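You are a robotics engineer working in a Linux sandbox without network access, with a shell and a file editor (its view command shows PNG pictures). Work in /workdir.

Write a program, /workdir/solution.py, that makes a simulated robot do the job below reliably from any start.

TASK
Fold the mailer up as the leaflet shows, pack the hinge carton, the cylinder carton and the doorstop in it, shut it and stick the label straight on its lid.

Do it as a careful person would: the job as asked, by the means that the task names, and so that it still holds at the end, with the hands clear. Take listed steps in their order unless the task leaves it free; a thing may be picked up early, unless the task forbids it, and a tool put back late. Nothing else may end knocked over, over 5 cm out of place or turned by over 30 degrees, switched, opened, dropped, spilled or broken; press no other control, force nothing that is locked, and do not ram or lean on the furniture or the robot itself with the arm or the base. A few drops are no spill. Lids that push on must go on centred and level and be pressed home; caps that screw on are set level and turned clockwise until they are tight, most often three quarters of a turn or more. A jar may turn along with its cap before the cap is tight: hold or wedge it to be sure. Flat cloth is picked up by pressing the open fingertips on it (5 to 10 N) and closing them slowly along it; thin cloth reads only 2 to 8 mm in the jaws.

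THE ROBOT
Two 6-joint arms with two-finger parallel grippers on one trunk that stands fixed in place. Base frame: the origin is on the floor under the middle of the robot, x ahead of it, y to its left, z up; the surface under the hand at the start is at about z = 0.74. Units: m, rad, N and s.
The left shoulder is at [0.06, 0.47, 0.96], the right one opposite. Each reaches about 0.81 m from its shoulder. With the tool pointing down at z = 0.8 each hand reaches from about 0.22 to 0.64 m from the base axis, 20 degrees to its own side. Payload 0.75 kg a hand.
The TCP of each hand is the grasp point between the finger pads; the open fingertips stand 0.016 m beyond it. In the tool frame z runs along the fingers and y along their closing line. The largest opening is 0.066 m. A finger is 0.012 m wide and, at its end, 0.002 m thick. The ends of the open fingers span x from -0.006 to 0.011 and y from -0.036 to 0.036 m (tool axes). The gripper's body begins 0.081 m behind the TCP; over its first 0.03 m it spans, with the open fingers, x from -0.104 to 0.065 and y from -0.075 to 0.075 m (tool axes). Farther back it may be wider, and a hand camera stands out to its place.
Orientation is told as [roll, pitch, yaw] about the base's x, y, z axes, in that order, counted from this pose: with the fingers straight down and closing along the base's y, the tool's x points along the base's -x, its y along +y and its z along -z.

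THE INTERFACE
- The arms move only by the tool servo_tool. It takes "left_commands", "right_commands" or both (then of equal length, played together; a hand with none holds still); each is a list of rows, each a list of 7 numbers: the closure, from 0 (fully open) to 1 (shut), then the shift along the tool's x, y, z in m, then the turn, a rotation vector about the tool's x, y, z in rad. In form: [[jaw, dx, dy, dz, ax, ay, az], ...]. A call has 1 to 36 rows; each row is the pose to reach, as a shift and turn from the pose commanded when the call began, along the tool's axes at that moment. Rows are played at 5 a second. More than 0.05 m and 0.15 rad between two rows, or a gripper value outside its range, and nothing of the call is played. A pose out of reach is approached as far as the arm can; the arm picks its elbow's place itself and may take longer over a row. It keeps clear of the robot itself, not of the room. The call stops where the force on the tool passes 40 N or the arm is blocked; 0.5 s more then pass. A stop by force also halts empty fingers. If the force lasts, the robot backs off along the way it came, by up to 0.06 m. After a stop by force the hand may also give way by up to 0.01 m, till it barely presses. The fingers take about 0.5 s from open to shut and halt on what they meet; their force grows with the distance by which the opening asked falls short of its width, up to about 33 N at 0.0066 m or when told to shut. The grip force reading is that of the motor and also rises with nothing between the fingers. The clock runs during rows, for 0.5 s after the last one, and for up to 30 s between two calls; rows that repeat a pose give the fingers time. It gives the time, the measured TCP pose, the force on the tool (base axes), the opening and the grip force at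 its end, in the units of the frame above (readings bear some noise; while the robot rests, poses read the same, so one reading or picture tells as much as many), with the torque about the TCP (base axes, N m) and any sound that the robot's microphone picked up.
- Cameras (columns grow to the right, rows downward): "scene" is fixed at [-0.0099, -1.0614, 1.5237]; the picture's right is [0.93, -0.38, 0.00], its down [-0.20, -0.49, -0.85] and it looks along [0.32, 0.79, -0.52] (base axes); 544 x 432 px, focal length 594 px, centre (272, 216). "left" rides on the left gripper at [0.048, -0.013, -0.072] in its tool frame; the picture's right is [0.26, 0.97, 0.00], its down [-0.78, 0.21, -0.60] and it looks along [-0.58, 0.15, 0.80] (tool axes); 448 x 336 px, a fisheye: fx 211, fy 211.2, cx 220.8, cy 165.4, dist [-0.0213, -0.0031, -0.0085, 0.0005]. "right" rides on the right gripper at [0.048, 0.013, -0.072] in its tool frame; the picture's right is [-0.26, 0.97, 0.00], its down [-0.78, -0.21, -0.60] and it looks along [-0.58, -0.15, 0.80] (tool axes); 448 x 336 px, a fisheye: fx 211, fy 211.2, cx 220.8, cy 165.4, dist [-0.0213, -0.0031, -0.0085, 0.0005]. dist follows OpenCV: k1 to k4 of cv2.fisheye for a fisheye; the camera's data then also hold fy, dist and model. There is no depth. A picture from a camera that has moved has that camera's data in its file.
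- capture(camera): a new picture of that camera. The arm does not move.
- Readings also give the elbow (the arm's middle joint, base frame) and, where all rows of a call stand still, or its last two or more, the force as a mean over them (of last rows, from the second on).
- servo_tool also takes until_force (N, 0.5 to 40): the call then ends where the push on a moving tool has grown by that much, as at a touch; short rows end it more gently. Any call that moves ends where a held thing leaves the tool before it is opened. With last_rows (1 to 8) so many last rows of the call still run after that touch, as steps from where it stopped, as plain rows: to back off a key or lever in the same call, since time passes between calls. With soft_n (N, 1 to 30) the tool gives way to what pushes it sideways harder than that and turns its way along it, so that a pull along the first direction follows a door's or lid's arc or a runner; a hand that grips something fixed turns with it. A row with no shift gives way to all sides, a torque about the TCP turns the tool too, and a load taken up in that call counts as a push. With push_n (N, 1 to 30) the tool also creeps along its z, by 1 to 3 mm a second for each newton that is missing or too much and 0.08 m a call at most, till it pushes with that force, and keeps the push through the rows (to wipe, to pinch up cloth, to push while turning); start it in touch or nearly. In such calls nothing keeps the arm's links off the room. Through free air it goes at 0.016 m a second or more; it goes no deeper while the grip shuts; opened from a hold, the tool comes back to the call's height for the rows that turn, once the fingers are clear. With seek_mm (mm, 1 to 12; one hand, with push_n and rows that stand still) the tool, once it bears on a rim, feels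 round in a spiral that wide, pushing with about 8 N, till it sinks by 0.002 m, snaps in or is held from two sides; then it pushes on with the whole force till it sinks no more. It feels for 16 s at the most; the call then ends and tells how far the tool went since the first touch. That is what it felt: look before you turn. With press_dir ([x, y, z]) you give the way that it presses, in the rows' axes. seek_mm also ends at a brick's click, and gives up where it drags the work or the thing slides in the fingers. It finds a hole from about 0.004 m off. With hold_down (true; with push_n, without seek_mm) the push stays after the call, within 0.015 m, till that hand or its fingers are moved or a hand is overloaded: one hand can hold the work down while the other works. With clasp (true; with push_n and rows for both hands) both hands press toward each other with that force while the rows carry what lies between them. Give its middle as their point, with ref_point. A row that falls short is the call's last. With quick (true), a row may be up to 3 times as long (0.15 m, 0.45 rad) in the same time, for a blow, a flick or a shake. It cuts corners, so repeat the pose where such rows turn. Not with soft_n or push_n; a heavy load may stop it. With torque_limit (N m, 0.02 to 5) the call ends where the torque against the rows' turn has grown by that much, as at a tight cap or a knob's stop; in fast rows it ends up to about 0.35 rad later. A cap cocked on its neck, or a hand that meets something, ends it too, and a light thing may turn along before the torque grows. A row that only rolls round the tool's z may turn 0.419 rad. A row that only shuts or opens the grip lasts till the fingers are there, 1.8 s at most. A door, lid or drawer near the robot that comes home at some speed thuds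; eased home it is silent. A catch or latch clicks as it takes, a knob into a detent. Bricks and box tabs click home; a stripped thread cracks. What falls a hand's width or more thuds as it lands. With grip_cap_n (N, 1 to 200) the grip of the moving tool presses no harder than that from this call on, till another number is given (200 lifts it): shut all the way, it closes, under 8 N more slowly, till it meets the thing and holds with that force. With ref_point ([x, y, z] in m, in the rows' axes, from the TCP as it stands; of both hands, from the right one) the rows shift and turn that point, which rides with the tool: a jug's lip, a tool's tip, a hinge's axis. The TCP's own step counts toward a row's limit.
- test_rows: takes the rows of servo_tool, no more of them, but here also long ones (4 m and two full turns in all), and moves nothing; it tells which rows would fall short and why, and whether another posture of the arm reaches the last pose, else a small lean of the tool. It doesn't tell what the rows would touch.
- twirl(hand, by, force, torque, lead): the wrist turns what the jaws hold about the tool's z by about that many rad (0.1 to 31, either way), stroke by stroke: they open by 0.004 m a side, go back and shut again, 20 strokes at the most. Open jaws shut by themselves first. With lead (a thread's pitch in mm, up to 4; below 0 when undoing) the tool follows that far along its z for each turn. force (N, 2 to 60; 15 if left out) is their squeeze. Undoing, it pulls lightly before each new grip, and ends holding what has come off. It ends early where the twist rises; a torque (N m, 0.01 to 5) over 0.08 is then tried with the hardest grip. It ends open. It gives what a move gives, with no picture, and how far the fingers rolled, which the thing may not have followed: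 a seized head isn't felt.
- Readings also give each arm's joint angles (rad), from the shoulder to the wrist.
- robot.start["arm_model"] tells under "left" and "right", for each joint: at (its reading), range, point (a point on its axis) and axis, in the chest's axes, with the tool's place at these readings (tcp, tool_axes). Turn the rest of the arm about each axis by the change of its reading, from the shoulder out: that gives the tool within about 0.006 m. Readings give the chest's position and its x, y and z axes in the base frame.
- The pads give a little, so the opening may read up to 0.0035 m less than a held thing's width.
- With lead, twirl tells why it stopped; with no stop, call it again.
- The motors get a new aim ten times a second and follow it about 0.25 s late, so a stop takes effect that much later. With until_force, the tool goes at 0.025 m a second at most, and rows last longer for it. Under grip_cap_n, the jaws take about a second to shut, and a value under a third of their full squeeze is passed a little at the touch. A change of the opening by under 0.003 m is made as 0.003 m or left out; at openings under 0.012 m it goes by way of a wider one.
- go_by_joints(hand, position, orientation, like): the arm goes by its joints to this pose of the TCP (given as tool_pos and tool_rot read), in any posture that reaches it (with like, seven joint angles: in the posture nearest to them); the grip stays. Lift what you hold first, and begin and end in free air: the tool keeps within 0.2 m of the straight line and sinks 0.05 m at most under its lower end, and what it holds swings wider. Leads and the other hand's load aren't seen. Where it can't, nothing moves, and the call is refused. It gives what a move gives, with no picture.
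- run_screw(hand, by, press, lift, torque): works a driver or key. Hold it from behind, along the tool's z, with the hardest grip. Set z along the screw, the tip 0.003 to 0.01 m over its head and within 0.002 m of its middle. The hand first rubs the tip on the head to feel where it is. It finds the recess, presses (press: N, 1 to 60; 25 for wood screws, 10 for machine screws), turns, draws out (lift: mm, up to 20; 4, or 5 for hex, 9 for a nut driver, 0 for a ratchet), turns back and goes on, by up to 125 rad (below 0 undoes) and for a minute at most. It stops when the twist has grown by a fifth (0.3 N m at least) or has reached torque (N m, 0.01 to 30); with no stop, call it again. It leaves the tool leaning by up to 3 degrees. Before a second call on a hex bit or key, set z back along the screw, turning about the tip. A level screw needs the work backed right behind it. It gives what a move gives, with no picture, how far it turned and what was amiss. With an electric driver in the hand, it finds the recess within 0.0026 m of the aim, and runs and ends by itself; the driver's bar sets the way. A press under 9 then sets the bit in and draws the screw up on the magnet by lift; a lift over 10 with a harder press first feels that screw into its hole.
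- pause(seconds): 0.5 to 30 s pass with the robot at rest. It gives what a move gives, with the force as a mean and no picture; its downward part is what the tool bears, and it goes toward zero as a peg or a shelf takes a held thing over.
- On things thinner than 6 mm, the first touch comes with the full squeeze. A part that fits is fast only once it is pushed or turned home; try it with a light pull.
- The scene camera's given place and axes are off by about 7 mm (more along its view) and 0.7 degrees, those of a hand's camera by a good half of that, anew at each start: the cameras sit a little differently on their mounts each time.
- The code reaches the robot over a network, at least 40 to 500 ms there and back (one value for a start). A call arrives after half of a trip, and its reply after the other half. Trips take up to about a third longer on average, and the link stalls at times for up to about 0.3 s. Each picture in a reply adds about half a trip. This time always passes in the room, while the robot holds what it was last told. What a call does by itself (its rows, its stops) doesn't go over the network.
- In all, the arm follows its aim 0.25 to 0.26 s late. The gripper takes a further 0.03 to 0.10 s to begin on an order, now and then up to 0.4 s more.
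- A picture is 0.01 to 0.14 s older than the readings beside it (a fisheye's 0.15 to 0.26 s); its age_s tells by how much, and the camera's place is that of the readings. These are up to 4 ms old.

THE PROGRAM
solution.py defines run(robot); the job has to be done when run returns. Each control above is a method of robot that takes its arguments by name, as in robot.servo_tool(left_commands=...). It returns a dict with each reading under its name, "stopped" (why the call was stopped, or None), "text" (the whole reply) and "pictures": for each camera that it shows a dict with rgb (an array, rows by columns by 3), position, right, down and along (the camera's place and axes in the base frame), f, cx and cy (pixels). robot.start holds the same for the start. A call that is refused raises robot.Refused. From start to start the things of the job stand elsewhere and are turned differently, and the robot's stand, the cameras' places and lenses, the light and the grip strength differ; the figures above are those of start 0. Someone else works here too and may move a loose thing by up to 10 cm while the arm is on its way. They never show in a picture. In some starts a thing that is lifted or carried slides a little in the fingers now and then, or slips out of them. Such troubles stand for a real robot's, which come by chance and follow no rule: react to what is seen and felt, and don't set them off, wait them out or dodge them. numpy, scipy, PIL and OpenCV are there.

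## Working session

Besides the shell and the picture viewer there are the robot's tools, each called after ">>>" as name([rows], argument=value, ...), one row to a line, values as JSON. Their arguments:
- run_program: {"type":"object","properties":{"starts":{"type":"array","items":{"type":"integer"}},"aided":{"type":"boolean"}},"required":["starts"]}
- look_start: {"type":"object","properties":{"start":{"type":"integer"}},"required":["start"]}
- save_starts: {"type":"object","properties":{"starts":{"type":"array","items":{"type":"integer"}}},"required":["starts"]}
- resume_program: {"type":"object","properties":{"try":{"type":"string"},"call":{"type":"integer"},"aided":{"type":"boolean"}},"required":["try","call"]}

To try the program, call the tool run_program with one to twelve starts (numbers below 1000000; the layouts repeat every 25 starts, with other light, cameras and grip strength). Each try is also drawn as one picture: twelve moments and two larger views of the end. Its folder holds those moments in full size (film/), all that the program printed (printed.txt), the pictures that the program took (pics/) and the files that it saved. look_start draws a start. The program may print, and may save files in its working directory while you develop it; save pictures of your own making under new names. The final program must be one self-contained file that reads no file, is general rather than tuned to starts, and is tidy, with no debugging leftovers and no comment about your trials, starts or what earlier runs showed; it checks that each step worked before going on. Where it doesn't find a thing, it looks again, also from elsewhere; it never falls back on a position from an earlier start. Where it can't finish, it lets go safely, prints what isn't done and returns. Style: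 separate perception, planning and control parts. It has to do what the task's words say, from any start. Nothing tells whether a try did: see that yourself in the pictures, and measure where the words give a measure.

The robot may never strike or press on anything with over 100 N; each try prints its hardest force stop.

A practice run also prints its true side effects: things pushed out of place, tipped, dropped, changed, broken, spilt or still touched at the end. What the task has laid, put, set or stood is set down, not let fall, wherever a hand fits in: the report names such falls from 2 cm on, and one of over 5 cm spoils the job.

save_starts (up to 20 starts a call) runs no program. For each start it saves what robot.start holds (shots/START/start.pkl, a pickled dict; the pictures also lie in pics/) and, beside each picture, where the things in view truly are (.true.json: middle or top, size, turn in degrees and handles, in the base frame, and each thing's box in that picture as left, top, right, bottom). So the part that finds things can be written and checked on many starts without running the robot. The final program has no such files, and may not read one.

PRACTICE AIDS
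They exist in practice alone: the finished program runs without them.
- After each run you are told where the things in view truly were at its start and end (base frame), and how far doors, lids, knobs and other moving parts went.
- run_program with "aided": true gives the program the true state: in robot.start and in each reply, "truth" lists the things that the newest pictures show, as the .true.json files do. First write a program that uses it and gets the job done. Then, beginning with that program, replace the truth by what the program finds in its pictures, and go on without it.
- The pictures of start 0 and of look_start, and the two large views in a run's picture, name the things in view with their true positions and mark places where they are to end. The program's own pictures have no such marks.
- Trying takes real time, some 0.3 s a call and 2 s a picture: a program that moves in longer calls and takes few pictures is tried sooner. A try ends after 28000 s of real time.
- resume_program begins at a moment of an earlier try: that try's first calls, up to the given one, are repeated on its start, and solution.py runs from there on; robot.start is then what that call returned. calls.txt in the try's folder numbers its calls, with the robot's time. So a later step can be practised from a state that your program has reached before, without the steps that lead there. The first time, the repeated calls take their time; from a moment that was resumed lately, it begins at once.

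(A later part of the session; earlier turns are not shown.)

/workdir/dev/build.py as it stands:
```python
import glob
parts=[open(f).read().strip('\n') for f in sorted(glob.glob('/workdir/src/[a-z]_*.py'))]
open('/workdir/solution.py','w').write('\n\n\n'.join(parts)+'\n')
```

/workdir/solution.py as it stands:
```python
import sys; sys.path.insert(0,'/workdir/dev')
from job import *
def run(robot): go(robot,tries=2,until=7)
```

```bash
cd /workdir; ls; ls runs | tail -20; wc -l src/*.py
```

```text
dev
pics
runs
shots
solution.py
src
start0
tmp
095_start137
095_start139
095_start141
095_start142
095_start144
095_start145
095_start148
096_start300
096_start302
096_start303
096_start304
096_start305
096_start306
096_start308
096_start309
096_start313
096_start315
096_start318
096_start322
097_start302
   380 src/a_geometry.py
   615 src/b_perception.py
   252 src/c_control.py
   692 src/d_planning.py
   800 src/e_job.py
  2739 total
```

```bash
cd /workdir; cat src/e_job.py
```

```text
# ======================================================================================
# The job
# ======================================================================================

Load = collections.namedtuple("Load", "thing grasp")


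class Worker:
    """What the robot knows of the bench, and the moves of its hands over it."""

    def __init__(self, robot):
        self.rig = Rig(robot)
        self.things = [Thing("hinge carton", (85, 52, 18), "blue"), Thing("cylinder carton", (75, 42, 20), "yellow"),
                       Thing("doorstop", (38, 38, 20), "red", taper=0.7)]
        self.label = Thing("label", (80, 62, 0), "white", level=0.075)
        self.fixed, self.locked = [], set()
        self.load = dict.fromkeys(HANDS)        # what each hand carries, and by which grasp

    @property
    def estimator(self):
        return self.rig.estimator

    @property
    def mailer(self):
        return self.estimator.mailer

    def loose(self, but=None):
        """The things that lie on the table."""
        return [thing for thing in self.things if thing is not but and thing.place is not None and thing.level == 0]

    def placed(self, hand, hold):
        """A hold laid out for the left hand in the mailer's frame, for either hand in the base frame."""
        return hold.sided(hand).moved(self.mailer.base)

    def obstacles(self, hand):
        other, load = self.rig.arms[OTHER[hand]], self.load[hand]
        return Obstacles([self.mailer.cloud(), arm_cloud(self.estimator, other.hand, other.q, other.opening),
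                          *self.fixed, *map(thing_cloud, self.loose(load and load.thing))], bool(load))

    def travel(self, hand, goal):
        """Take a hand through free air to a hold in the base frame."""
        arm, end = self.rig.arms[hand], self.estimator.joints_for(hand, goal)
        if end is None:
            raise Setback(f"the {hand} arm cannot reach {np.round(goal.p, 3)}")
        obstacles, loaded = self.obstacles(hand), bool(self.load[hand])
        openings = arm.opening, arm.opening if loaded else goal.opening
        for margin in (0.022, 0.012, 0.005):
            route = find_route(self.estimator, hand, arm.q, end, openings, obstacles, margin)
            if route:
                return self.check(self.rig.follow(hand, route, 0.0 if loaded else goal.opening, carrying=loaded))
        raise Setback(f"the {hand} hand finds no free way to {np.round(goal.p, 3)}")

    def goto(self, hand, hold):
        self.travel(hand, self.placed(hand, hold))

    def move(self, hand, holds, speed=0.14, newtons=0, **options):
        """Take a hand straight through holds in the base frame, bearing down with a force if one is given."""
        if newtons:
            holds, options["touching"] = [self.rig.pressing(hand, hold, newtons) for hold in holds], True
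        self.check(self.rig.move({hand: holds}, speed, **options))

    def stroke(self, hand, holds, speed=0.14, newtons=0, **options):
        self.move(hand, [self.placed(hand, hold) for hold in holds], speed, newtons, **options)

    @staticmethod
    def check(stop):
        if stop:
            raise Dropped(stop) if SLIPPED in stop else Setback(stop)

    def easiest(self, hand, ways):
        """The first of some ways through holds that the arm takes with ease, else the least awkward one."""
        return max(ways, key=lambda way: min(slack(self.estimator, hand, [self.placed(hand, hold) for hold in way]), 0.5))

    def rise(self, hand, by=0.07):
        self.move(hand, [self.rig.aim(hand).shifted(EZ * by)])

    def let_go(self):
        """After a setback: let go of the mailer, and back both hands out of the work."""
        for hand in HANDS:
            hold = self.rig.tip(hand)
            hold = hold.opened(0 if self.load[hand] else min(hold.opening + 0.016, MAX_OPENING))
            if not self.load[hand] and self.rig.arms[hand].jaw == SHUT:
                self.rig.grip(hand, closure(hold.opening), grip_cap_n=200)
            if self.obstacles(hand).clearance(hold) < 0.025:
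                hold = hold.shifted(EZ * 0.008)
                for way in ([hold, hold.backed(0.05), hold.backed(0.06).shifted(EZ * 0.04)], [hold.shifted(EZ * 0.06)]):
                    if self.rig.joint_path(hand, way):
                        self.rig.move({hand: way}, 0.06)
                        break

    def lock(self, angles):
        """Take note that some creases can no longer move."""
        self.estimator.expect(angles, 1)
        self.locked |= set(angles)

    def observe(self, views):
        """Fit the mailer to views, searching for it if need be. Return whether it was found."""
        before = self.estimator.x, self.estimator.P
        for reach in (0, 0.02, 0.06):
            self.estimator.x, self.estimator.P = before[0].copy(), before[1].copy()
            if reach:
                self.estimator.search(views, reach, reach * 5)
            if np.mean([self.estimator.observe(view) for view in views]) > (0.65 if reach else 0.5):
                return True
        self.estimator.x, self.estimator.P = before
        return False

    def see(self, hand, slide=0.004):
        """Align a hand with the mailer by its own camera. Tell if the mailer has moved since the hand set out."""
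        before = self.mailer.base
        self.estimator.loosen(slide, slide * 5, dict.fromkeys(self.unlocked(), 2))
        view = self.rig.look(hand)
        found = self.observe([view]) or self.estimator.observe(view) > 0.33
        shift, spin = before.gap(self.mailer.base)
        if shift > 0.02 or spin > 8 * DEG or not found:
            raise Setback("the mailer has moved")

    def unlocked(self):
        """The creases that have been folded, or bear weight, and may still give."""
        return [name for name in HINGES if name not in self.locked
                and abs(self.mailer.degrees("back" if name == "lid" else name)) > 3]

    def stand_by(self, hand, holds=VIEWPOINTS):
        """Go to the first of some holds that the hand can get to."""
        for hold in holds:
            goal = self.placed(hand, hold)
            if slack(self.estimator, hand, [goal]) > 0.1 and self.obstacles(hand).clearance(goal) > 0.02:
                with contextlib.suppress(Setback):
                    return self.travel(hand, goal)

    def stand_back(self, hand):
        self.travel(hand, LOOKOUTS[0].sided(hand).moved(on_table(0, 0, 0)))

    def view_from(self, hand, holds=VIEWPOINTS):
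        self.stand_by(hand, holds)
        self.rig.wait()
        return self.rig.look(hand)

    def inspect(self, doubtful, viewpoints=VIEWPOINTS, least=None):
        """Look the mailer over with both hands. `doubtful` lists the angles that some creases may have.
        Where one seems folded less than `least` tells, take a second look from elsewhere."""
        doubtful = {name: angles for name, angles in doubtful.items() if name not in self.locked}
        before, views = (self.estimator.x, self.estimator.P), []
        for k in range(3):
            self.estimator.x, self.estimator.P = before[0].copy(), before[1].copy()
            views += [self.view_from(hand, (viewpoints + VIEWPOINTS)[k:]) for hand in HANDS]
            if self.estimator.refit(views, doubtful, self.unlocked(), 0.012 + 0.025 * k) < 0.6 - 0.07 * k:
                views = []
            elif k or all(self.mailer.degrees(name) > angle for name, angle in (least or {}).items()):
                return views
        raise Setback("the mailer is not to be made out")


class Job(Worker):
    """The steps of the work. Each is checked by eye, and tried again if it has not worked."""

    TRIES, SLIPS = 4, 12        # goes at each step; slips from the hand that do not count as one
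    SLOTS = {"hinge carton": 38, "cylinder carton": -43, "doorstop": -6}

    def __init__(self, robot):
        super().__init__(robot)
        self.done, self.tries, self.slips = set(), collections.Counter(), 0
        self.sites = self.table = None
        self.clamp_roll = 0.5       # degrees; trimmed when the clamp on the ears turns out lopsided

    def steps(self):
        """Each step's name, and a function that has one go at it and tells whether it has worked."""
        steps = {"find everything": self.survey}
        for wall in ("back", "front"):
            steps[f"fold the {wall} wall"] = functools.partial(self.fold_wall, wall)
        for hand in HANDS:
            for wall in ("front", "back"):
                steps[f"fold the {hand} {wall} ear"] = functools.partial(self.fold_ear, hand, wall)
        steps["roll the left side"], steps["roll the right side"] = self.roll_left_side, self.roll_right_side
        for thing in self.things:
            steps[f"pack the {thing.name}"] = functools.partial(self.pack, thing)
        for hand in HANDS:
            steps[f"fold the {hand} wing"] = functools.partial(self.fold_wing, hand)
        return {**steps, "fold the tuck flap": self.fold_tuck, "shut the lid": self.shut_lid,
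                "stick the label on": self.stick_label}

    def undone(self):
        return [name for name in self.steps() if name not in self.done]

    def work(self):
        """Have a go at the first step that is not done, till all are, or one has been tried too often."""
        while self.undone() and self.tries[self.undone()[0]] < self.TRIES:
            self.attempt(self.undone()[0])

    def attempt(self, name):
        try:
            if self.steps()[name](self.tries[name]):
                self.done.add(name)
        except (Setback, ValueError) as setback:        # the latter where a search has nothing to choose from
            with contextlib.suppress(Setback, ValueError):
                self.recover(setback)
                if self.sites:
                    self.inspect({})
            if isinstance(setback, Dropped) and self.slips < self.SLIPS:
                self.slips += 1
                return
        self.tries[name] += 1

    def recover(self, setback):
        """Get the hands out of the work, and keep in mind what has gone wrong."""
        print(f"Setback: {setback}.")
        if isinstance(setback, Dropped):
            hand = "right" if self.load["right"] else "left"
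            if hand == "left" and self.load[hand]:
                self.load[hand].thing.place[:2] = self.rig.tip(hand).p[:2]
            self.load[hand] = None
        if CRAMPED in str(setback) and self.sites:
            self.sites.shun_stand(0.01)
        self.let_go()
        if self.load["left"]:
            self.put_back()

    def withdraw(self):
        """Leave the bench with nothing in the hands, and both of them clear of the work."""
        with contextlib.suppress(Setback):
            if self.load["left"]:
                self.put_back()
            if self.load["right"]:
                self.return_label()
        for hand in HANDS:
            with contextlib.suppress(Setback):
                self.stand_back(hand)

    @contextlib.contextmanager
    def changing(self, outcome, doubtful=None, viewpoints=VIEWPOINTS):
        """Round a piece of handling that should bring creases to the angles in `outcome`: afterwards,
        also after a setback, the hands come away and look at what has become of the mailer."""
        before = {name: self.mailer.degrees(name) for name in outcome}
        try:
            yield
        except Setback as setback:
            self.recover(setback)
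        self.estimator.expect(outcome, 6)
        spans = {name: sorted((before[name], outcome[name])) for name in outcome}
        self.inspect({**{name: np.arange(low - 10, high + 15, 5) for name, (low, high) in spans.items()},
                      **(doubtful or {})}, viewpoints)

    # ---- finding things ----

    def survey(self, attempt):
        """Find the blank, calibrate the arms on it, then find everything else."""
        self.rig.reset_calibration()
        rig, estimator = self.rig, self.estimator
        views = [rig.view(name, data) for name, data in rig.robot.start["pictures"].items() if not attempt]
        for hold in LOOKOUTS:
            hold = hold.shifted(EY * 0.06 * (0, 1, -1, 0)[attempt]).moved(on_table(0, 0, 0))
            self.check(rig.move({hand: [hold.sided(hand)] for hand in HANDS}, rest=2))
            views += [rig.look(hand) for hand in HANDS]
        place, _ = match_blank(views, np.arange(-60, 61, 5) * DEG, within((0.32, 0), 0.32))
        estimator.expect_place(place, 0.03, 0.1)
        frame = on_table(np.clip(place[0], 0.33, 0.37), np.clip(place[1], -0.05, 0.05), place[2] * 0.3)
        close, shares = [], []
        for k, hold in enumerate(CALIBRATION):
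            self.check(rig.move({hand: [hold.sided(hand).moved(frame)] for hand in HANDS}, rest=2))
            for hand in HANDS:
                close.append(rig.look(hand))
                shares.append((estimator.observe_flat if k < 2 else estimator.observe)(close[-1]))
        if sorted(shares)[attempt] < 0.55:
            return False
        views += close
        for hand in HANDS:
            estimator.fit_fingers([view for view in views if view.name == hand])
        estimator.fix_calibration()
        for view in views:
            estimator.place(view)
        self.table = TableTop(views)
        for thing in self.things:
            thing.find(views, lambda x, y: self.table.holds(x, y) & (x < 0.7) & (y > -0.1))
        self.label.find(views, lambda x, y: (x > 0.2) & (x < 0.75) & (y > -0.65) & (y < -0.08))
        if any(thing.place is None for thing in self.things + [self.label]):
            return False
        self.label.place[2] = wrap(self.label.place[2], np.pi)
        self.fixed = [leaflet_cloud(find_leaflet(views)[0]), feeder_cloud(self.label.place)]
        self.sites = Sites(estimator, STEPS, self.fixed)
        return True

    def relocate(self, thing, views):
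        """Find a thing on the table: where it was, near there, or anywhere. Tell whether it has stayed put."""
        before, thing.level = thing.place, 0.0
        if thing.fit(views, before) > 0.6 or thing.find(views, within(before, 0.14)) > 0.55:
            return np.linalg.norm(thing.place[:2] - before[:2]) < 0.015 and abs(wrap(thing.place[2] - before[2], np.pi)) < 0.2
        for hold in LOOKOUTS + SEARCHES:
            self.travel("left", hold.moved(on_table(0, 0, 0)))
            self.rig.wait()
            views = views + [self.rig.look("left")]
            if thing.find(views, self.table.holds) > 0.55:
                return False
        raise Setback(f"the {thing.name} is nowhere to be seen")

    # ---- moving things ----

    def pick(self, thing):
        """Take a thing off the table with the left hand. Return the grasp's pitch if it suits the box, else None."""
        for _ in range(5):
            obstacles = Obstacles([*self.fixed, *map(thing_cloud, self.loose(thing)), self.mailer.cloud()])
            choice = choose_grasp(self.estimator, thing, obstacles)
            if choice is None:
                raise Setback(f"the {thing.name} is out of reach")
< truncated lines 306-495 >
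...ont wall from above and stand it up."""
        way = front_take(-61.5 - 63 * np.cos(self.mailer.angle["front"]))
        self.goto(hand, way[0])
        self.see(hand)
        self.stroke(hand, way[1:2])
        self.stroke(hand, way[2:], 0.06)
        if self.rig.grip(hand, SHUT, grip_cap_n=20) > 0.004:        # wedged aslant; a lift lets it straighten
            self.stroke(hand, [front_hold(-66, 46), front_hold(-66)], 0.04, rest=2)
        if not 0.0006 < self.rig.arms[hand].opening < 0.006:
            raise Setback("the front wall is not between the fingers")
        self.estimator.expect({"front": 88}, 2)

    def curl(self, hand):
        """By how many degrees the end of a side is bent inward."""
        return self.mailer.degrees(f"{hand} top") + self.mailer.degrees(f"{hand} inner")

    def get_under(self, hand):
        """Take a hand to a side that stands off the table. Return the way on, which stands the side up."""
        side = SIDE_FOLD
        if self.curl(hand) > 25:
            way = side.stand_curled(self.mailer.degrees(f"{hand} outer"), self.curl(hand))
        else:
            way = side.low_scoop + side.stand
        self.goto(hand, way[0])
        return way[1:]

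    def roll(self, hand, stand):
        """Stand a side up, roll it over the ears and work its tabs into their slots, where they click."""
        side, curl = SIDE_FOLD, self.curl(hand)
        outer, top, inner = (f"{hand} {part}" for part in ("outer", "top", "inner"))
        self.rig.heard = ""
        self.stroke(hand, stand, 0.06, touching=True)
        self.estimator.expect({outer: 45, top: 25}, 8)
        self.stroke(hand, side.roll_from(curl), 0.045, touching=True, grip_cap_n=200)
        self.estimator.expect({outer: 52, top: 35, inner: 70}, 8)
        self.stroke(hand, side.squeeze, 0.03, touching=True, rest=3)
        for hold in side.rock:
            if "click" not in self.rig.heard:
                self.stroke(hand, [hold], spin=0.15, touching=True, rest=2)
        if "click" in self.rig.heard:
            self.lock({"front": 90, "back": 90, **rolled_side(hand)})
        self.stroke(hand, side.squeeze[1:] + side.leave)

    def crease_left_side(self):
        """The right hand lifts the front wall, for the left one to get under the side and bend it up."""
        side, front = SIDE_FOLD, self.mailer.degrees("front")
        self.stand_by("left")
        with self.changing({"left outer": 37}, {"front": range(40, 76, 5)}):
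            self.pinch_front("right")
            self.goto("left", side.first_scoop[0])
            self.see("left")
            self.stroke("right", [front_hold(z=84)])
            self.stroke("left", side.first_scoop[1:], 0.06)
            self.stroke("right", [front_hold()], 0.05, 3)
            self.stroke("left", side.crease, 0.08)
            self.stroke("left", side.back_off, 0.1)
            self.stroke("right", front_leave(-80), 0.1, grip_cap_n=200)
            self.estimator.expect({"front": max(front, 64), "left outer": 37}, 8)

    def clamp_walls(self, onto, draw):
        """The right hand lies across its two ears, which keeps both walls upright. Return their angles."""
        self.goto("right", onto[0])
        self.pinch_front("left")
        self.stroke("left", [front_hold()], 0.03, 2)
        self.stroke("right", onto[1:])
        self.stroke("right", draw, 0.03, 10, rest=2)
        self.stroke("left", front_leave(-64), 0.1, grip_cap_n=200)
        self.estimator.expect({"front": 87, "back": 88}, 6)
        view = self.view_from("left", VIEWPOINTS[1:])
        self.estimator.refit([view], {"front": range(60, 96, 5), "back": range(45, 96, 5)}, self.unlocked(), 0.004)
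        return self.mailer.degrees("front"), self.mailer.degrees("back")

    def roll_left_side(self, attempt):
        self.prepare("left side")
        if self.curl("left") < 25:
            least = dict.fromkeys(EARS, 78 - 2 * attempt)
            self.inspect({"left outer": range(0, 56, 5), **dict.fromkeys(EARS, range(45, 106, 5))}, least=least)
            sunk = {f"fold the {ear}" for ear in EARS if self.mailer.degrees(ear) < least[ear]}
            self.done -= sunk
            if not sunk and self.mailer.degrees("left outer") < 22:
                self.crease_left_side()
            if sunk or self.mailer.degrees("left outer") < 22:
                return False
        sprung, rolled = {"front": 66, "back": 58}, False
        for least, most in ((85, 91.5), (84, 91.8), (83, 92.2), (82, 94)):     # past upright, the wing is in the way
            onto, draw, off = ear_clamp(self.mailer.degrees("back") - 2, self.clamp_roll)
            with self.changing({}, {"front": range(50, 96, 5), "back": range(40, 96, 5), **side_spans("left")}):
                front, back = self.clamp_walls(onto, draw)
                rolled = least < min(front, back) and back < most
                if rolled:
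                    self.roll("left", self.get_under("left"))
                else:
                    self.clamp_roll += np.clip(0.7 * (front - back), -2.5, 2.5)
                self.stroke("right", off)
                self.estimator.expect({wall: angle for wall, angle in sprung.items() if wall not in self.locked}, 8)
            if rolled:
                break
        return "left outer" in self.locked

    def roll_right_side(self, attempt):
        work, side = self.prepare("right side"), SIDE_FOLD
        self.stand_by("right")
        with self.changing({}, side_spans("right")):
            self.pinch_wall(work.pinch)
            self.see("right")
            if self.mailer.degrees("right outer") < 22:
                self.goto("right", side.high_scoop[0])
                self.stroke("left", work.tilt, spin=0.3, touching=True)
                self.stroke("right", side.high_scoop[1:], 0.08)
                self.stroke("left", work.tilt[-2::-1], spin=0.25, touching=True)
                stand = side.stand
            else:
                stand = self.get_under("right")
            self.stroke("left", [work.pinch], 0.03, 3)
            self.roll("right", stand)
            self.release_wall()
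        return "right outer" in self.locked

    # ---- packing ----

    def pack(self, thing, attempt):
        course = self.sites.course("box", self.mailer.place)
        self.prepare("box")
        self.stand_back("right")
        if thing.round:
            self.goto("left", in_box(-6, 90))
            self.see("left")
            self.stroke("left", [in_box(-6, 30)])
            self.stroke("left", [in_box(-6, 8)], 0.06)
            self.stroke("left", [in_box(-6, 8, 52)], 0.04, rest=2)
            self.stroke("left", [in_box(-6, 10, 42), in_box(-6, 100, 42)])
        pitch = self.pick(thing)
        if pitch is None:
            self.park(course)
            pitch = self.pick(thing)
        self.estimator.loosen(0.004, 0.02)
        slot = in_box(self.SLOTS[thing.name], 4 + CARD / MM, 0, pitch or 8)
        self.move("left", [self.rig.aim("left").shifted(EZ * 0.05)], carrying=True)
        self.put(self.placed("left", slot), 0.095)
        thing.level, thing.place = CARD, np.r_[self.placed("left", slot).p[:2], self.mailer.place[2]]
        view = self.view_from("left", [in_box(0, 130, 66).shifted(-EX * 0.01)])
        return thing.fit([view], thing.place) > 0.4

    # ---- shutting the lid ----

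    def pinch_lid(self, hand):
        """Hold the upright lid by its top. Return a function that lets go of it."""
        way = self.easiest(hand, TOP_PINCHES)
        self.goto(hand, way[0])
        self.see(hand)
        self.stroke(hand, way[1:])
        self.rig.settle(hand, self.placed(hand, way[-1]))
        if not 0.0006 < self.rig.grip(hand, SHUT, grip_cap_n=200) < 0.006:
            raise Setback("the lid is not between the fingers")
        self.estimator.expect({"lid": 0, "tuck": 0}, 2)
        return functools.partial(self.stroke, hand, [hold.opened(0.04) for hold in way[::-1]], 0.2)

    def fold_wing(self, hand, attempt):
        wing = f"{hand} wing"
        self.prepare("box")
        self.stand_by(hand)
        release = self.pinch_lid(OTHER[hand])
        self.see(hand)
        there, back = wing_sweep(174 + 3 * attempt)
        self.goto(hand, there[0])
        with self.changing({wing: 85}):
            self.stroke(hand, there[1:], 0.07)
            self.stroke(hand, back, 0.12)
            self.estimator.expect({wing: 85}, 6)
            release()
        return self.mailer.degrees(wing) > 80 - 2 * attempt

    def fold_tuck(self, attempt):
        release = self.pinch_lid("left")
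        self.goto("right", TUCK_TAKE[0])
        self.see("right")
        with self.changing({"lid": 27, "tuck": 42}, viewpoints=[TUCK_VIEW]):
            self.stroke("right", TUCK_TAKE[1:], 0.06)
            self.rig.settle("right", self.placed("right", TUCK_TAKE[-1]))
            if not 0.0006 < self.rig.grip("right", SHUT) < 0.006:
                raise Setback("the tuck flap is not between the fingers")
            release()
            self.goto("left", at((-10, 200, 190), leaning(-70, 35, -90), 0))
            self.stroke("right", TUCK_FOLD, 0.06, spin=0.45, touching=True, rest=1)
            self.stroke("right", TUCK_LEAVE[:1], rest=1)
            self.stroke("right", TUCK_LEAVE[1:], 0.08)
        return self.mailer.degrees("tuck") > 28

    def shut_lid(self, attempt):
        behind, backstop = self.easiest("left", BACKSTOPS)
        self.goto("left", behind)
        self.stroke("left", [backstop], 0.04, touching=True, rest=1)
        self.see("right", 0.003)
        fold, shut = lid_cradle(self.mailer.degrees("lid"), 45)
        self.goto("right", fold[0])
        with self.changing({"lid": 91, "tuck": 89}):
            self.stroke("right", fold[1:] + shut[:2], 0.04, touching=True)
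            self.stroke("right", shut[2:], 0.03, 6, rest=2)
            self.stroke("right", [shut[2].backed(0.06)], 0.06)
            self.estimator.expect(SHUT_LID, 2)
            self.stroke("left", [behind, behind.backed(0.06)], 0.06)
        if self.mailer.degrees("lid") > 84:
            self.lock(SHUT_LID)
        return "lid" in self.locked

    # ---- the label ----

    def take_label(self, grip):
        """Pinch the label's free end and peel it off the feeder."""
        label = self.label
        under, pinch, peel = grip.take(label.level / MM)
        self.travel("right", under[0].moved(on_table(*label.place)))
        self.rig.wait()
        if label.fit([self.rig.look("right")], label.place) < 0.5:
            self.stand_back("right")
            self.rig.wait()
            if label.find([self.rig.look("right")], within(label.place, 0.14)) < 0.5:
                raise Setback("the label is not on the feeder")
            label.place[2] = wrap(label.place[2], np.pi)
            self.travel("right", under[0].moved(on_table(*label.place)))
        feeder = on_table(*label.place)
        self.move("right", [hold.moved(feeder) for hold in under[:2]], 0.08)
        self.move("right", [under[2].moved(feeder)], 0.04, rest=1)
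        self.move("right", [hold.moved(feeder) for hold in pinch], 0.03, rest=3)
        self.load["right"] = Load(label, grip)
        self.move("right", [hold.moved(feeder) for hold in peel], 0.04)

    def return_label(self):
        """Lay the label back on the feeder."""
        grip, feeder = self.load["right"].grasp, on_table(*self.label.place)
        over, down = grip.lay(self.label.level / MM)
        self.travel("right", over.shifted(EZ * 0.03).moved(feeder))
        self.load["right"] = None
        self.move("right", [hold.moved(feeder) for hold in [over] + down + grip.leave(self.label.level / MM)], 0.03)

    def label_slip(self, grip):
        """How the label sits in the pinch, as the change of the hand's pose that makes up for it."""
        base = self.mailer.base
        showings = [holds for holds in grip.showings()
                    if min(slack(self.estimator, hand, [hold.moved(base)]) for hand, hold in zip(HANDS[::-1], holds)) > 0.1]
        for shown, viewpoint in showings[:3]:
            self.travel("right", shown.moved(base))
            view = self.view_from("left", [viewpoint])
            place, share = self.label.match([view], self.rig.tip("right") @ grip.in_hand(), np.zeros(3))
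            self.stand_by("left", VIEWPOINTS[1:])
            if share > 0.6:
                return grip.in_hand() @ in_plane(*place).inverse() @ grip.in_hand().inverse()
        self.load["right"] = None
        raise Setback("the label is not in the hand")

    def lay_label(self):
        """Lay the label on the lid, far end first; the left hand keeps the mailer in place as the right one leaves."""
        grip = self.load["right"].grasp
        over, down = grip.lay(LID_LEVEL)
        slip = self.label_slip(grip)
        self.travel("right", over.shifted(EZ * 0.03).moved(self.mailer.base @ LABEL_SPOT))
        self.see("right")
        spot = self.mailer.base @ LABEL_SPOT

        def fitted(holds):
            return [Hold(spot @ hold @ slip, hold.opening) for hold in holds]

        self.move("right", fitted([over]), 0.06)
        self.rig.settle("right", fitted([over])[0])
        self.move("right", fitted(down), 0.03, touching=True, rest=1)
        self.load["right"] = None
        above, near, bearing = self.easiest("left", LID_HOLDS)
        self.goto("left", above)
        self.stroke("left", [near])
        self.stroke("left", [bearing], 0.03, 10)
        self.move("right", fitted(grip.leave(LID_LEVEL)), 0.03)
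        self.rise("left", 0.05)

    def find_label_on_lid(self):
        """The label's place in the mailer's frame, or None if it is not on the lid."""
        views = self.inspect({})
        place, share = self.label.match(views, self.mailer.base.shifted(EZ * LID_LEVEL * MM), np.r_[LABEL_SPOT.p[:2], 0])
        return place if share > 0.5 else None

    def stick_label(self, attempt):
        if not self.load["right"] and self.find_label_on_lid() is None:
            self.stand_by("left", VIEWPOINTS[2:])
            self.take_label(label_grips(self.estimator, self.label, self.mailer.base)[attempt])
        if self.load["right"]:
            self.lay_label()
        place = self.find_label_on_lid()
        if place is None:
            return False
        self.stand_by("left", VIEWPOINTS[1:])
        spot = self.mailer.base @ in_plane(*place)
        self.travel("right", DABS[0].shifted(EZ * 0.03).moved(spot))
        for dab in DABS:
            dab = dab.moved(spot)
            self.move("right", [dab.shifted(EZ * 0.012)], 0.1)
            self.move("right", [dab], 0.04, 5)
            self.move("right", [dab.shifted(EZ * 0.012)], 0.06)
        place = self.find_label_on_lid()
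        return place is not None and abs(place[2]) < 8 * DEG


def run(robot):
    job = Job(robot)
    job.work()
    job.withdraw()
    undone = job.undone()
    print(f"Not done: {', '.join(undone)}." if undone else "The mailer is folded, packed, shut and labelled.")
```

```bash
cd /workdir; sed -n 304,497p src/e_job.py
```

```text
            if choice is None:
                raise Setback(f"the {thing.name} is out of reach")
            grasp, before = choice[0], thing.pose
            self.travel("left", grasp.moved(before).shifted(EZ * 0.07))
            self.rig.wait()
            if not self.relocate(thing, [self.rig.look("left")]):
                continue
            there = min((grasp.moved(thing.pose @ Pose(R=turn(EZ * half))) for half in (0, np.pi)),
                        key=lambda hold: hold.gap(self.rig.tip("left"))[1])
            self.move("left", [there.shifted(EZ * 0.028)])
            self.rig.settle("left", there.shifted(EZ * 0.028))
            self.move("left", [there], 0.06, rest=1)
            if abs(self.rig.grip("left", SHUT, grip_cap_n=10) - thing.size[1] + 0.002) < 0.005:
                self.load["left"] = Load(thing, choice[0])
                self.move("left", [there.opened(0).shifted(EZ * 0.035)], 0.08, carrying=True)
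                return choice[1]
            self.move("left", [there, there.shifted(EZ * 0.07)], grip_cap_n=200)
        raise Setback(f"the {thing.name} is not to be gripped")

    def put(self, hold, above):
        """Carry the thing in hand to a hold, coming down from a height, and set it down there."""
        hold = hold.opened(0)
        self.travel("left", hold.shifted(EZ * above))
        self.move("left", [hold.shifted(EZ * 0.022)], 0.1, carrying=True)
        self.rig.settle("left", hold.shifted(EZ * 0.022))
        self.move("left", [hold], 0.04, touching=True, rest=1)
        hold = hold.opened(min(self.load["left"].thing.size[1] + 0.007, MAX_OPENING))
        self.load["left"] = None
        self.move("left", [hold.shifted(EZ * 0.002)], 0.5, rest=2, grip_cap_n=200)
        self.move("left", [hold.shifted(EZ * 0.03), hold.shifted(EZ * max(above, 0.06))], 0.1)

    def put_back(self):
        """Set the thing in hand down where it was taken from."""
        thing, grasp = self.load["left"]
        self.put(grasp.moved(thing.pose), 0.035)

    def park(self, course):
        """Set the thing in hand down where it is out of the way, and easy to pick up for packing."""
        thing, grasp = self.load["left"]
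        others = cKDTree(np.vstack([*self.fixed, *map(thing_cloud, self.loose(thing))]))

        def room(points):
            return np.minimum(room_for(course, self.mailer.place, points), others.query(points)[0])

        place = parking_place(self.estimator, thing, grasp, room, self.table)
        self.put(grasp.moved(on_table(*place)), 0.035)
        thing.place = place

    def clear_way(self, course):
        for _ in range(2 * len(self.things)):
            rooms = {thing: room_for(course, self.mailer.place, thing_cloud(thing)).min() for thing in self.loose()}
            if not rooms or min(rooms.values()) > 0.013:
                return
            self.pick(min(rooms, key=rooms.get))
            self.park(course)

    def prepare(self, step):
        """Make room for a step, and bring the mailer to where it can be done. Return the way to do it."""
        half_rolled = 10 < self.mailer.degrees("left outer") and "left outer" not in self.locked
        for moves in range(8):
            course = self.sites.course(step, self.mailer.place, 0.7 * moves + 4 * half_rolled)
            site, work = course[0]
            self.clear_way(course)
            if (site == self.mailer.place).all():
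                return work
            (self.tow if self.mailer.degrees("left inner") > 60 else self.drag)(site)
        raise Setback("the mailer does not come to a place where the hands reach it")

    def drag(self, site):
        """The hands bear on the card and slide it over the table; only one, if there is no place for both."""
        site = site + np.r_[unit((site - self.mailer.place)[:2]) * 4 * MM, 0]       # the arms give by that much
        for hands, share in itertools.product((HANDS, ["right"], ["left"]), (1, 0.6, 0.3)):
            places = between(self.mailer.place, self.mailer.place + (site - self.mailer.place) * share)
            pads = {hand: choose_pad(self.estimator, hand, self.mailer, places, self.fixed) for hand in hands}
            if None not in pads.values():
                break
        else:
            raise Setback("the hands find no place to bear on the card")
        for hand in HANDS:
            if hand in pads:
                self.goto(hand, pads[hand].shifted(EZ * 0.05))
            else:
                self.stand_back(hand)
        self.estimator.loosen(0.004, 0.02)
        self.observe([self.rig.look(hand) for hand in pads])
        places = between(self.mailer.place, places[-1])
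        paths = {hand: [pad.sided(hand).moved(on_table(*place)) for place in places] for hand, pad in pads.items()}
        self.check(self.rig.move({hand: [path[0].shifted(EZ * 0.01)] for hand, path in paths.items()}))
        paths = {hand: [self.rig.pressing(hand, hold, 10) for hold in path] for hand, path in paths.items()}
        self.check(self.rig.move({hand: path[:1] for hand, path in paths.items()}, 0.03, touching=True))
        self.check(self.rig.move({hand: path[1:] for hand, path in paths.items()}, 0.05, touching=True, spin=0.25))
        self.check(self.rig.move({hand: [self.rig.tip(hand).shifted(EZ * 0.07)] for hand in pads}, 0.1, rest=2))
        self.estimator.expect_place(places[-1], 0.01, 0.05)
        views = [self.rig.look(hand) for hand in pads]
        self.estimator.search(views, 0.015, 0.08)
        if len(pads) < 2 or not self.observe(views):
            self.inspect({})

    def pinch_wall(self, pinch):
        """The left hand takes the finished double wall."""
        self.goto("left", pinch.opened(0.04).backed(0.075))
        self.see("left")
        self.stroke("left", [pinch.opened(0.04).backed(0.04), pinch.opened(0.03)], 0.1)
        if not 0.004 < self.rig.grip("left", SHUT, grip_cap_n=200) < 0.016:
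            raise Setback("the double wall is not between the fingers")

    def release_wall(self):
        hold = self.rig.tip("left").opened(0.03)
        self.rig.grip("left", closure(hold.opening))
        self.move("left", [hold.backed(0.075)])

    def tow(self, site):
        """The left hand takes the double wall and slides the mailer over the table."""
        places = between(self.mailer.place, site)
        pinch = max(WALL_PINCHES, key=lambda hold: slack(self.estimator, "left", [hold], table_frames(places)).min())
        self.stand_by("right", VIEWPOINTS[2:] + VIEWPOINTS)
        self.pinch_wall(pinch)
        self.stand_back("right")
        self.move("left", [pinch.moved(on_table(*place)) for place in places[1:]], 0.06, spin=0.3, rest=1)
        self.estimator.expect_place(site, 0.005, 0.05)
        self.release_wall()
        self.inspect({})

    # ---- folding the tray ----

    def hold_down(self, hand, hold, newtons):
        self.goto(hand, hold.shifted(EZ * 0.07))
        self.see(hand)
        self.stroke(hand, [hold.shifted(EZ * 0.01)])
        self.stroke(hand, [hold], 0.03, 10)
        self.rig.felt(hand, TABLE_Z + CARD)
        self.stroke(hand, [hold], 0.03, newtons)

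    def prise(self, work, ear):
        """Bend an ear up, till it stays far enough off the table for a finger to get under it."""
        hand = work.hand
        for newtons in (3, 4, 6):
            if self.mailer.degrees(ear) + self.mailer.degrees(work.wall) / 2 > 6.5:
                return
            self.stroke(hand, work.approach)
            self.stroke(hand, work.touch[:1], 0.02, 5)
            self.rig.felt(hand, TABLE_Z)
            self.stroke(hand, work.touch[1:], 0.02, newtons)
            self.stroke(hand, [work.rock[0].opened(MAX_OPENING)], 0.05, 11)
            self.rig.grip(hand, closure(work.rock[0].opening), grip_cap_n=3)
            self.stroke(hand, work.rock[1:], newtons=11, spin=0.5)
            self.stroke(hand, work.clear, grip_cap_n=200, rest=2)
            self.estimator.expect({ear: 5}, 8)
            self.see(hand, 0.003)
        if self.mailer.degrees(ear) < 3:
            raise Setback(f"the {ear} does not come off the table")

    def fold_wall(self, wall, attempt):
        work = self.prepare(wall)
        hand, ear = work.hand, f"{work.hand} {wall} ear"
        self.stand_by(hand)
        self.hold_down(OTHER[hand], work.holder, 13)
        self.goto(hand, work.approach[0])
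        self.see(hand)
        with self.changing({wall: 62, ear: -5}, {ear: range(-30, 41, 5), **({"lid": range(-20, 11, 5)} if wall == "back" else {})}):
            self.prise(work, ear)
            scoop = work.scoop_under(self.mailer.degrees(ear))
            self.goto(hand, scoop[0])
            self.stroke(hand, scoop[1:2])
            self.rig.settle(hand, self.placed(hand, scoop[1]))
            self.stroke(hand, scoop[2:], 0.03, touching=True)
            self.stroke(hand, work.lift, 0.04, rest=2)
            self.stroke(hand, work.fold, 0.05, spin=0.4, touching=True)
            self.stroke(hand, work.ease, 0.05, spin=0.4)
            self.stroke(hand, work.leave, 0.08)
            self.estimator.expect({wall: 62}, 6)
            self.rise(OTHER[hand])
        return self.mailer.degrees(wall) > 45

    def fold_ear(self, hand, wall, attempt):
        ear = f"{hand} {wall} ear"
        work = self.prepare(ear)
        self.stand_by(hand)
        self.hold_down(OTHER[hand], work.holder, 12)
        self.see(hand, 0.003)
        angle = self.mailer.degrees(wall) - (4 if wall == "front" else 8)
        there, back = work.stroke(angle, 168 + 3 * attempt)
        self.goto(hand, there[0])
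        with self.changing({ear: 83}):
            self.stroke(hand, there[1:], 0.07)
            self.stroke(hand, back, 0.12)
            self.estimator.expect({ear: 83}, 6)
            self.rise(OTHER[hand])
        return self.mailer.degrees(ear) > 80 - 2 * attempt

    def pinch_front(self, hand):
        """Take the front wall from above and stand it up."""
        way = front_take(-61.5 - 63 * np.cos(self.mailer.angle["front"]))
        self.goto(hand, way[0])
```

```bash
cd /workdir; python dev/build.py; ls runs/096_start302 | head; ls runs/096_start302/pics | wc -l; cat runs/096_start302/printed.txt; wc -l runs/096_start302/calls.txt; ls runs/096_start306; cat runs/096_start306/printed.txt; tail -3 runs/096_start306/calls.txt | cut -c1-300
```

```text
calls.txt
film
film.png
pics
printed.txt
solution.py
220
Setback: the right arm cannot reach [ 0.324 -0.073  0.792].
Setback: the right arm cannot reach [ 0.326 -0.075  0.792].
Setback: the right arm cannot reach [ 0.329 -0.074  0.792].
Setback: the right arm cannot reach [ 0.332 -0.074  0.792].
Setback: the right arm cannot reach [ 0.337 -0.074  0.792].
Setback: the right arm cannot reach [ 0.341 -0.073  0.792].
Setback: the right arm cannot reach [ 0.344 -0.073  0.792].
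Setback: the right arm cannot reach [ 0.348 -0.072  0.791].
Setback: the right arm cannot reach [ 0.35  -0.071  0.791].
Not done: roll the left side, roll the right side, pack the hinge carton, pack the cylinder carton, pack the doorstop, fold the left wing, fold the right wing, fold the tuck flap, shut the lid, stick the label on.
518 runs/096_start302/calls.txt
calls.txt
film
film.png
pics
printed.txt
solution.py
19 32.2 s servo_tool
20 32.5 s capture
21 32.8 s capture
```

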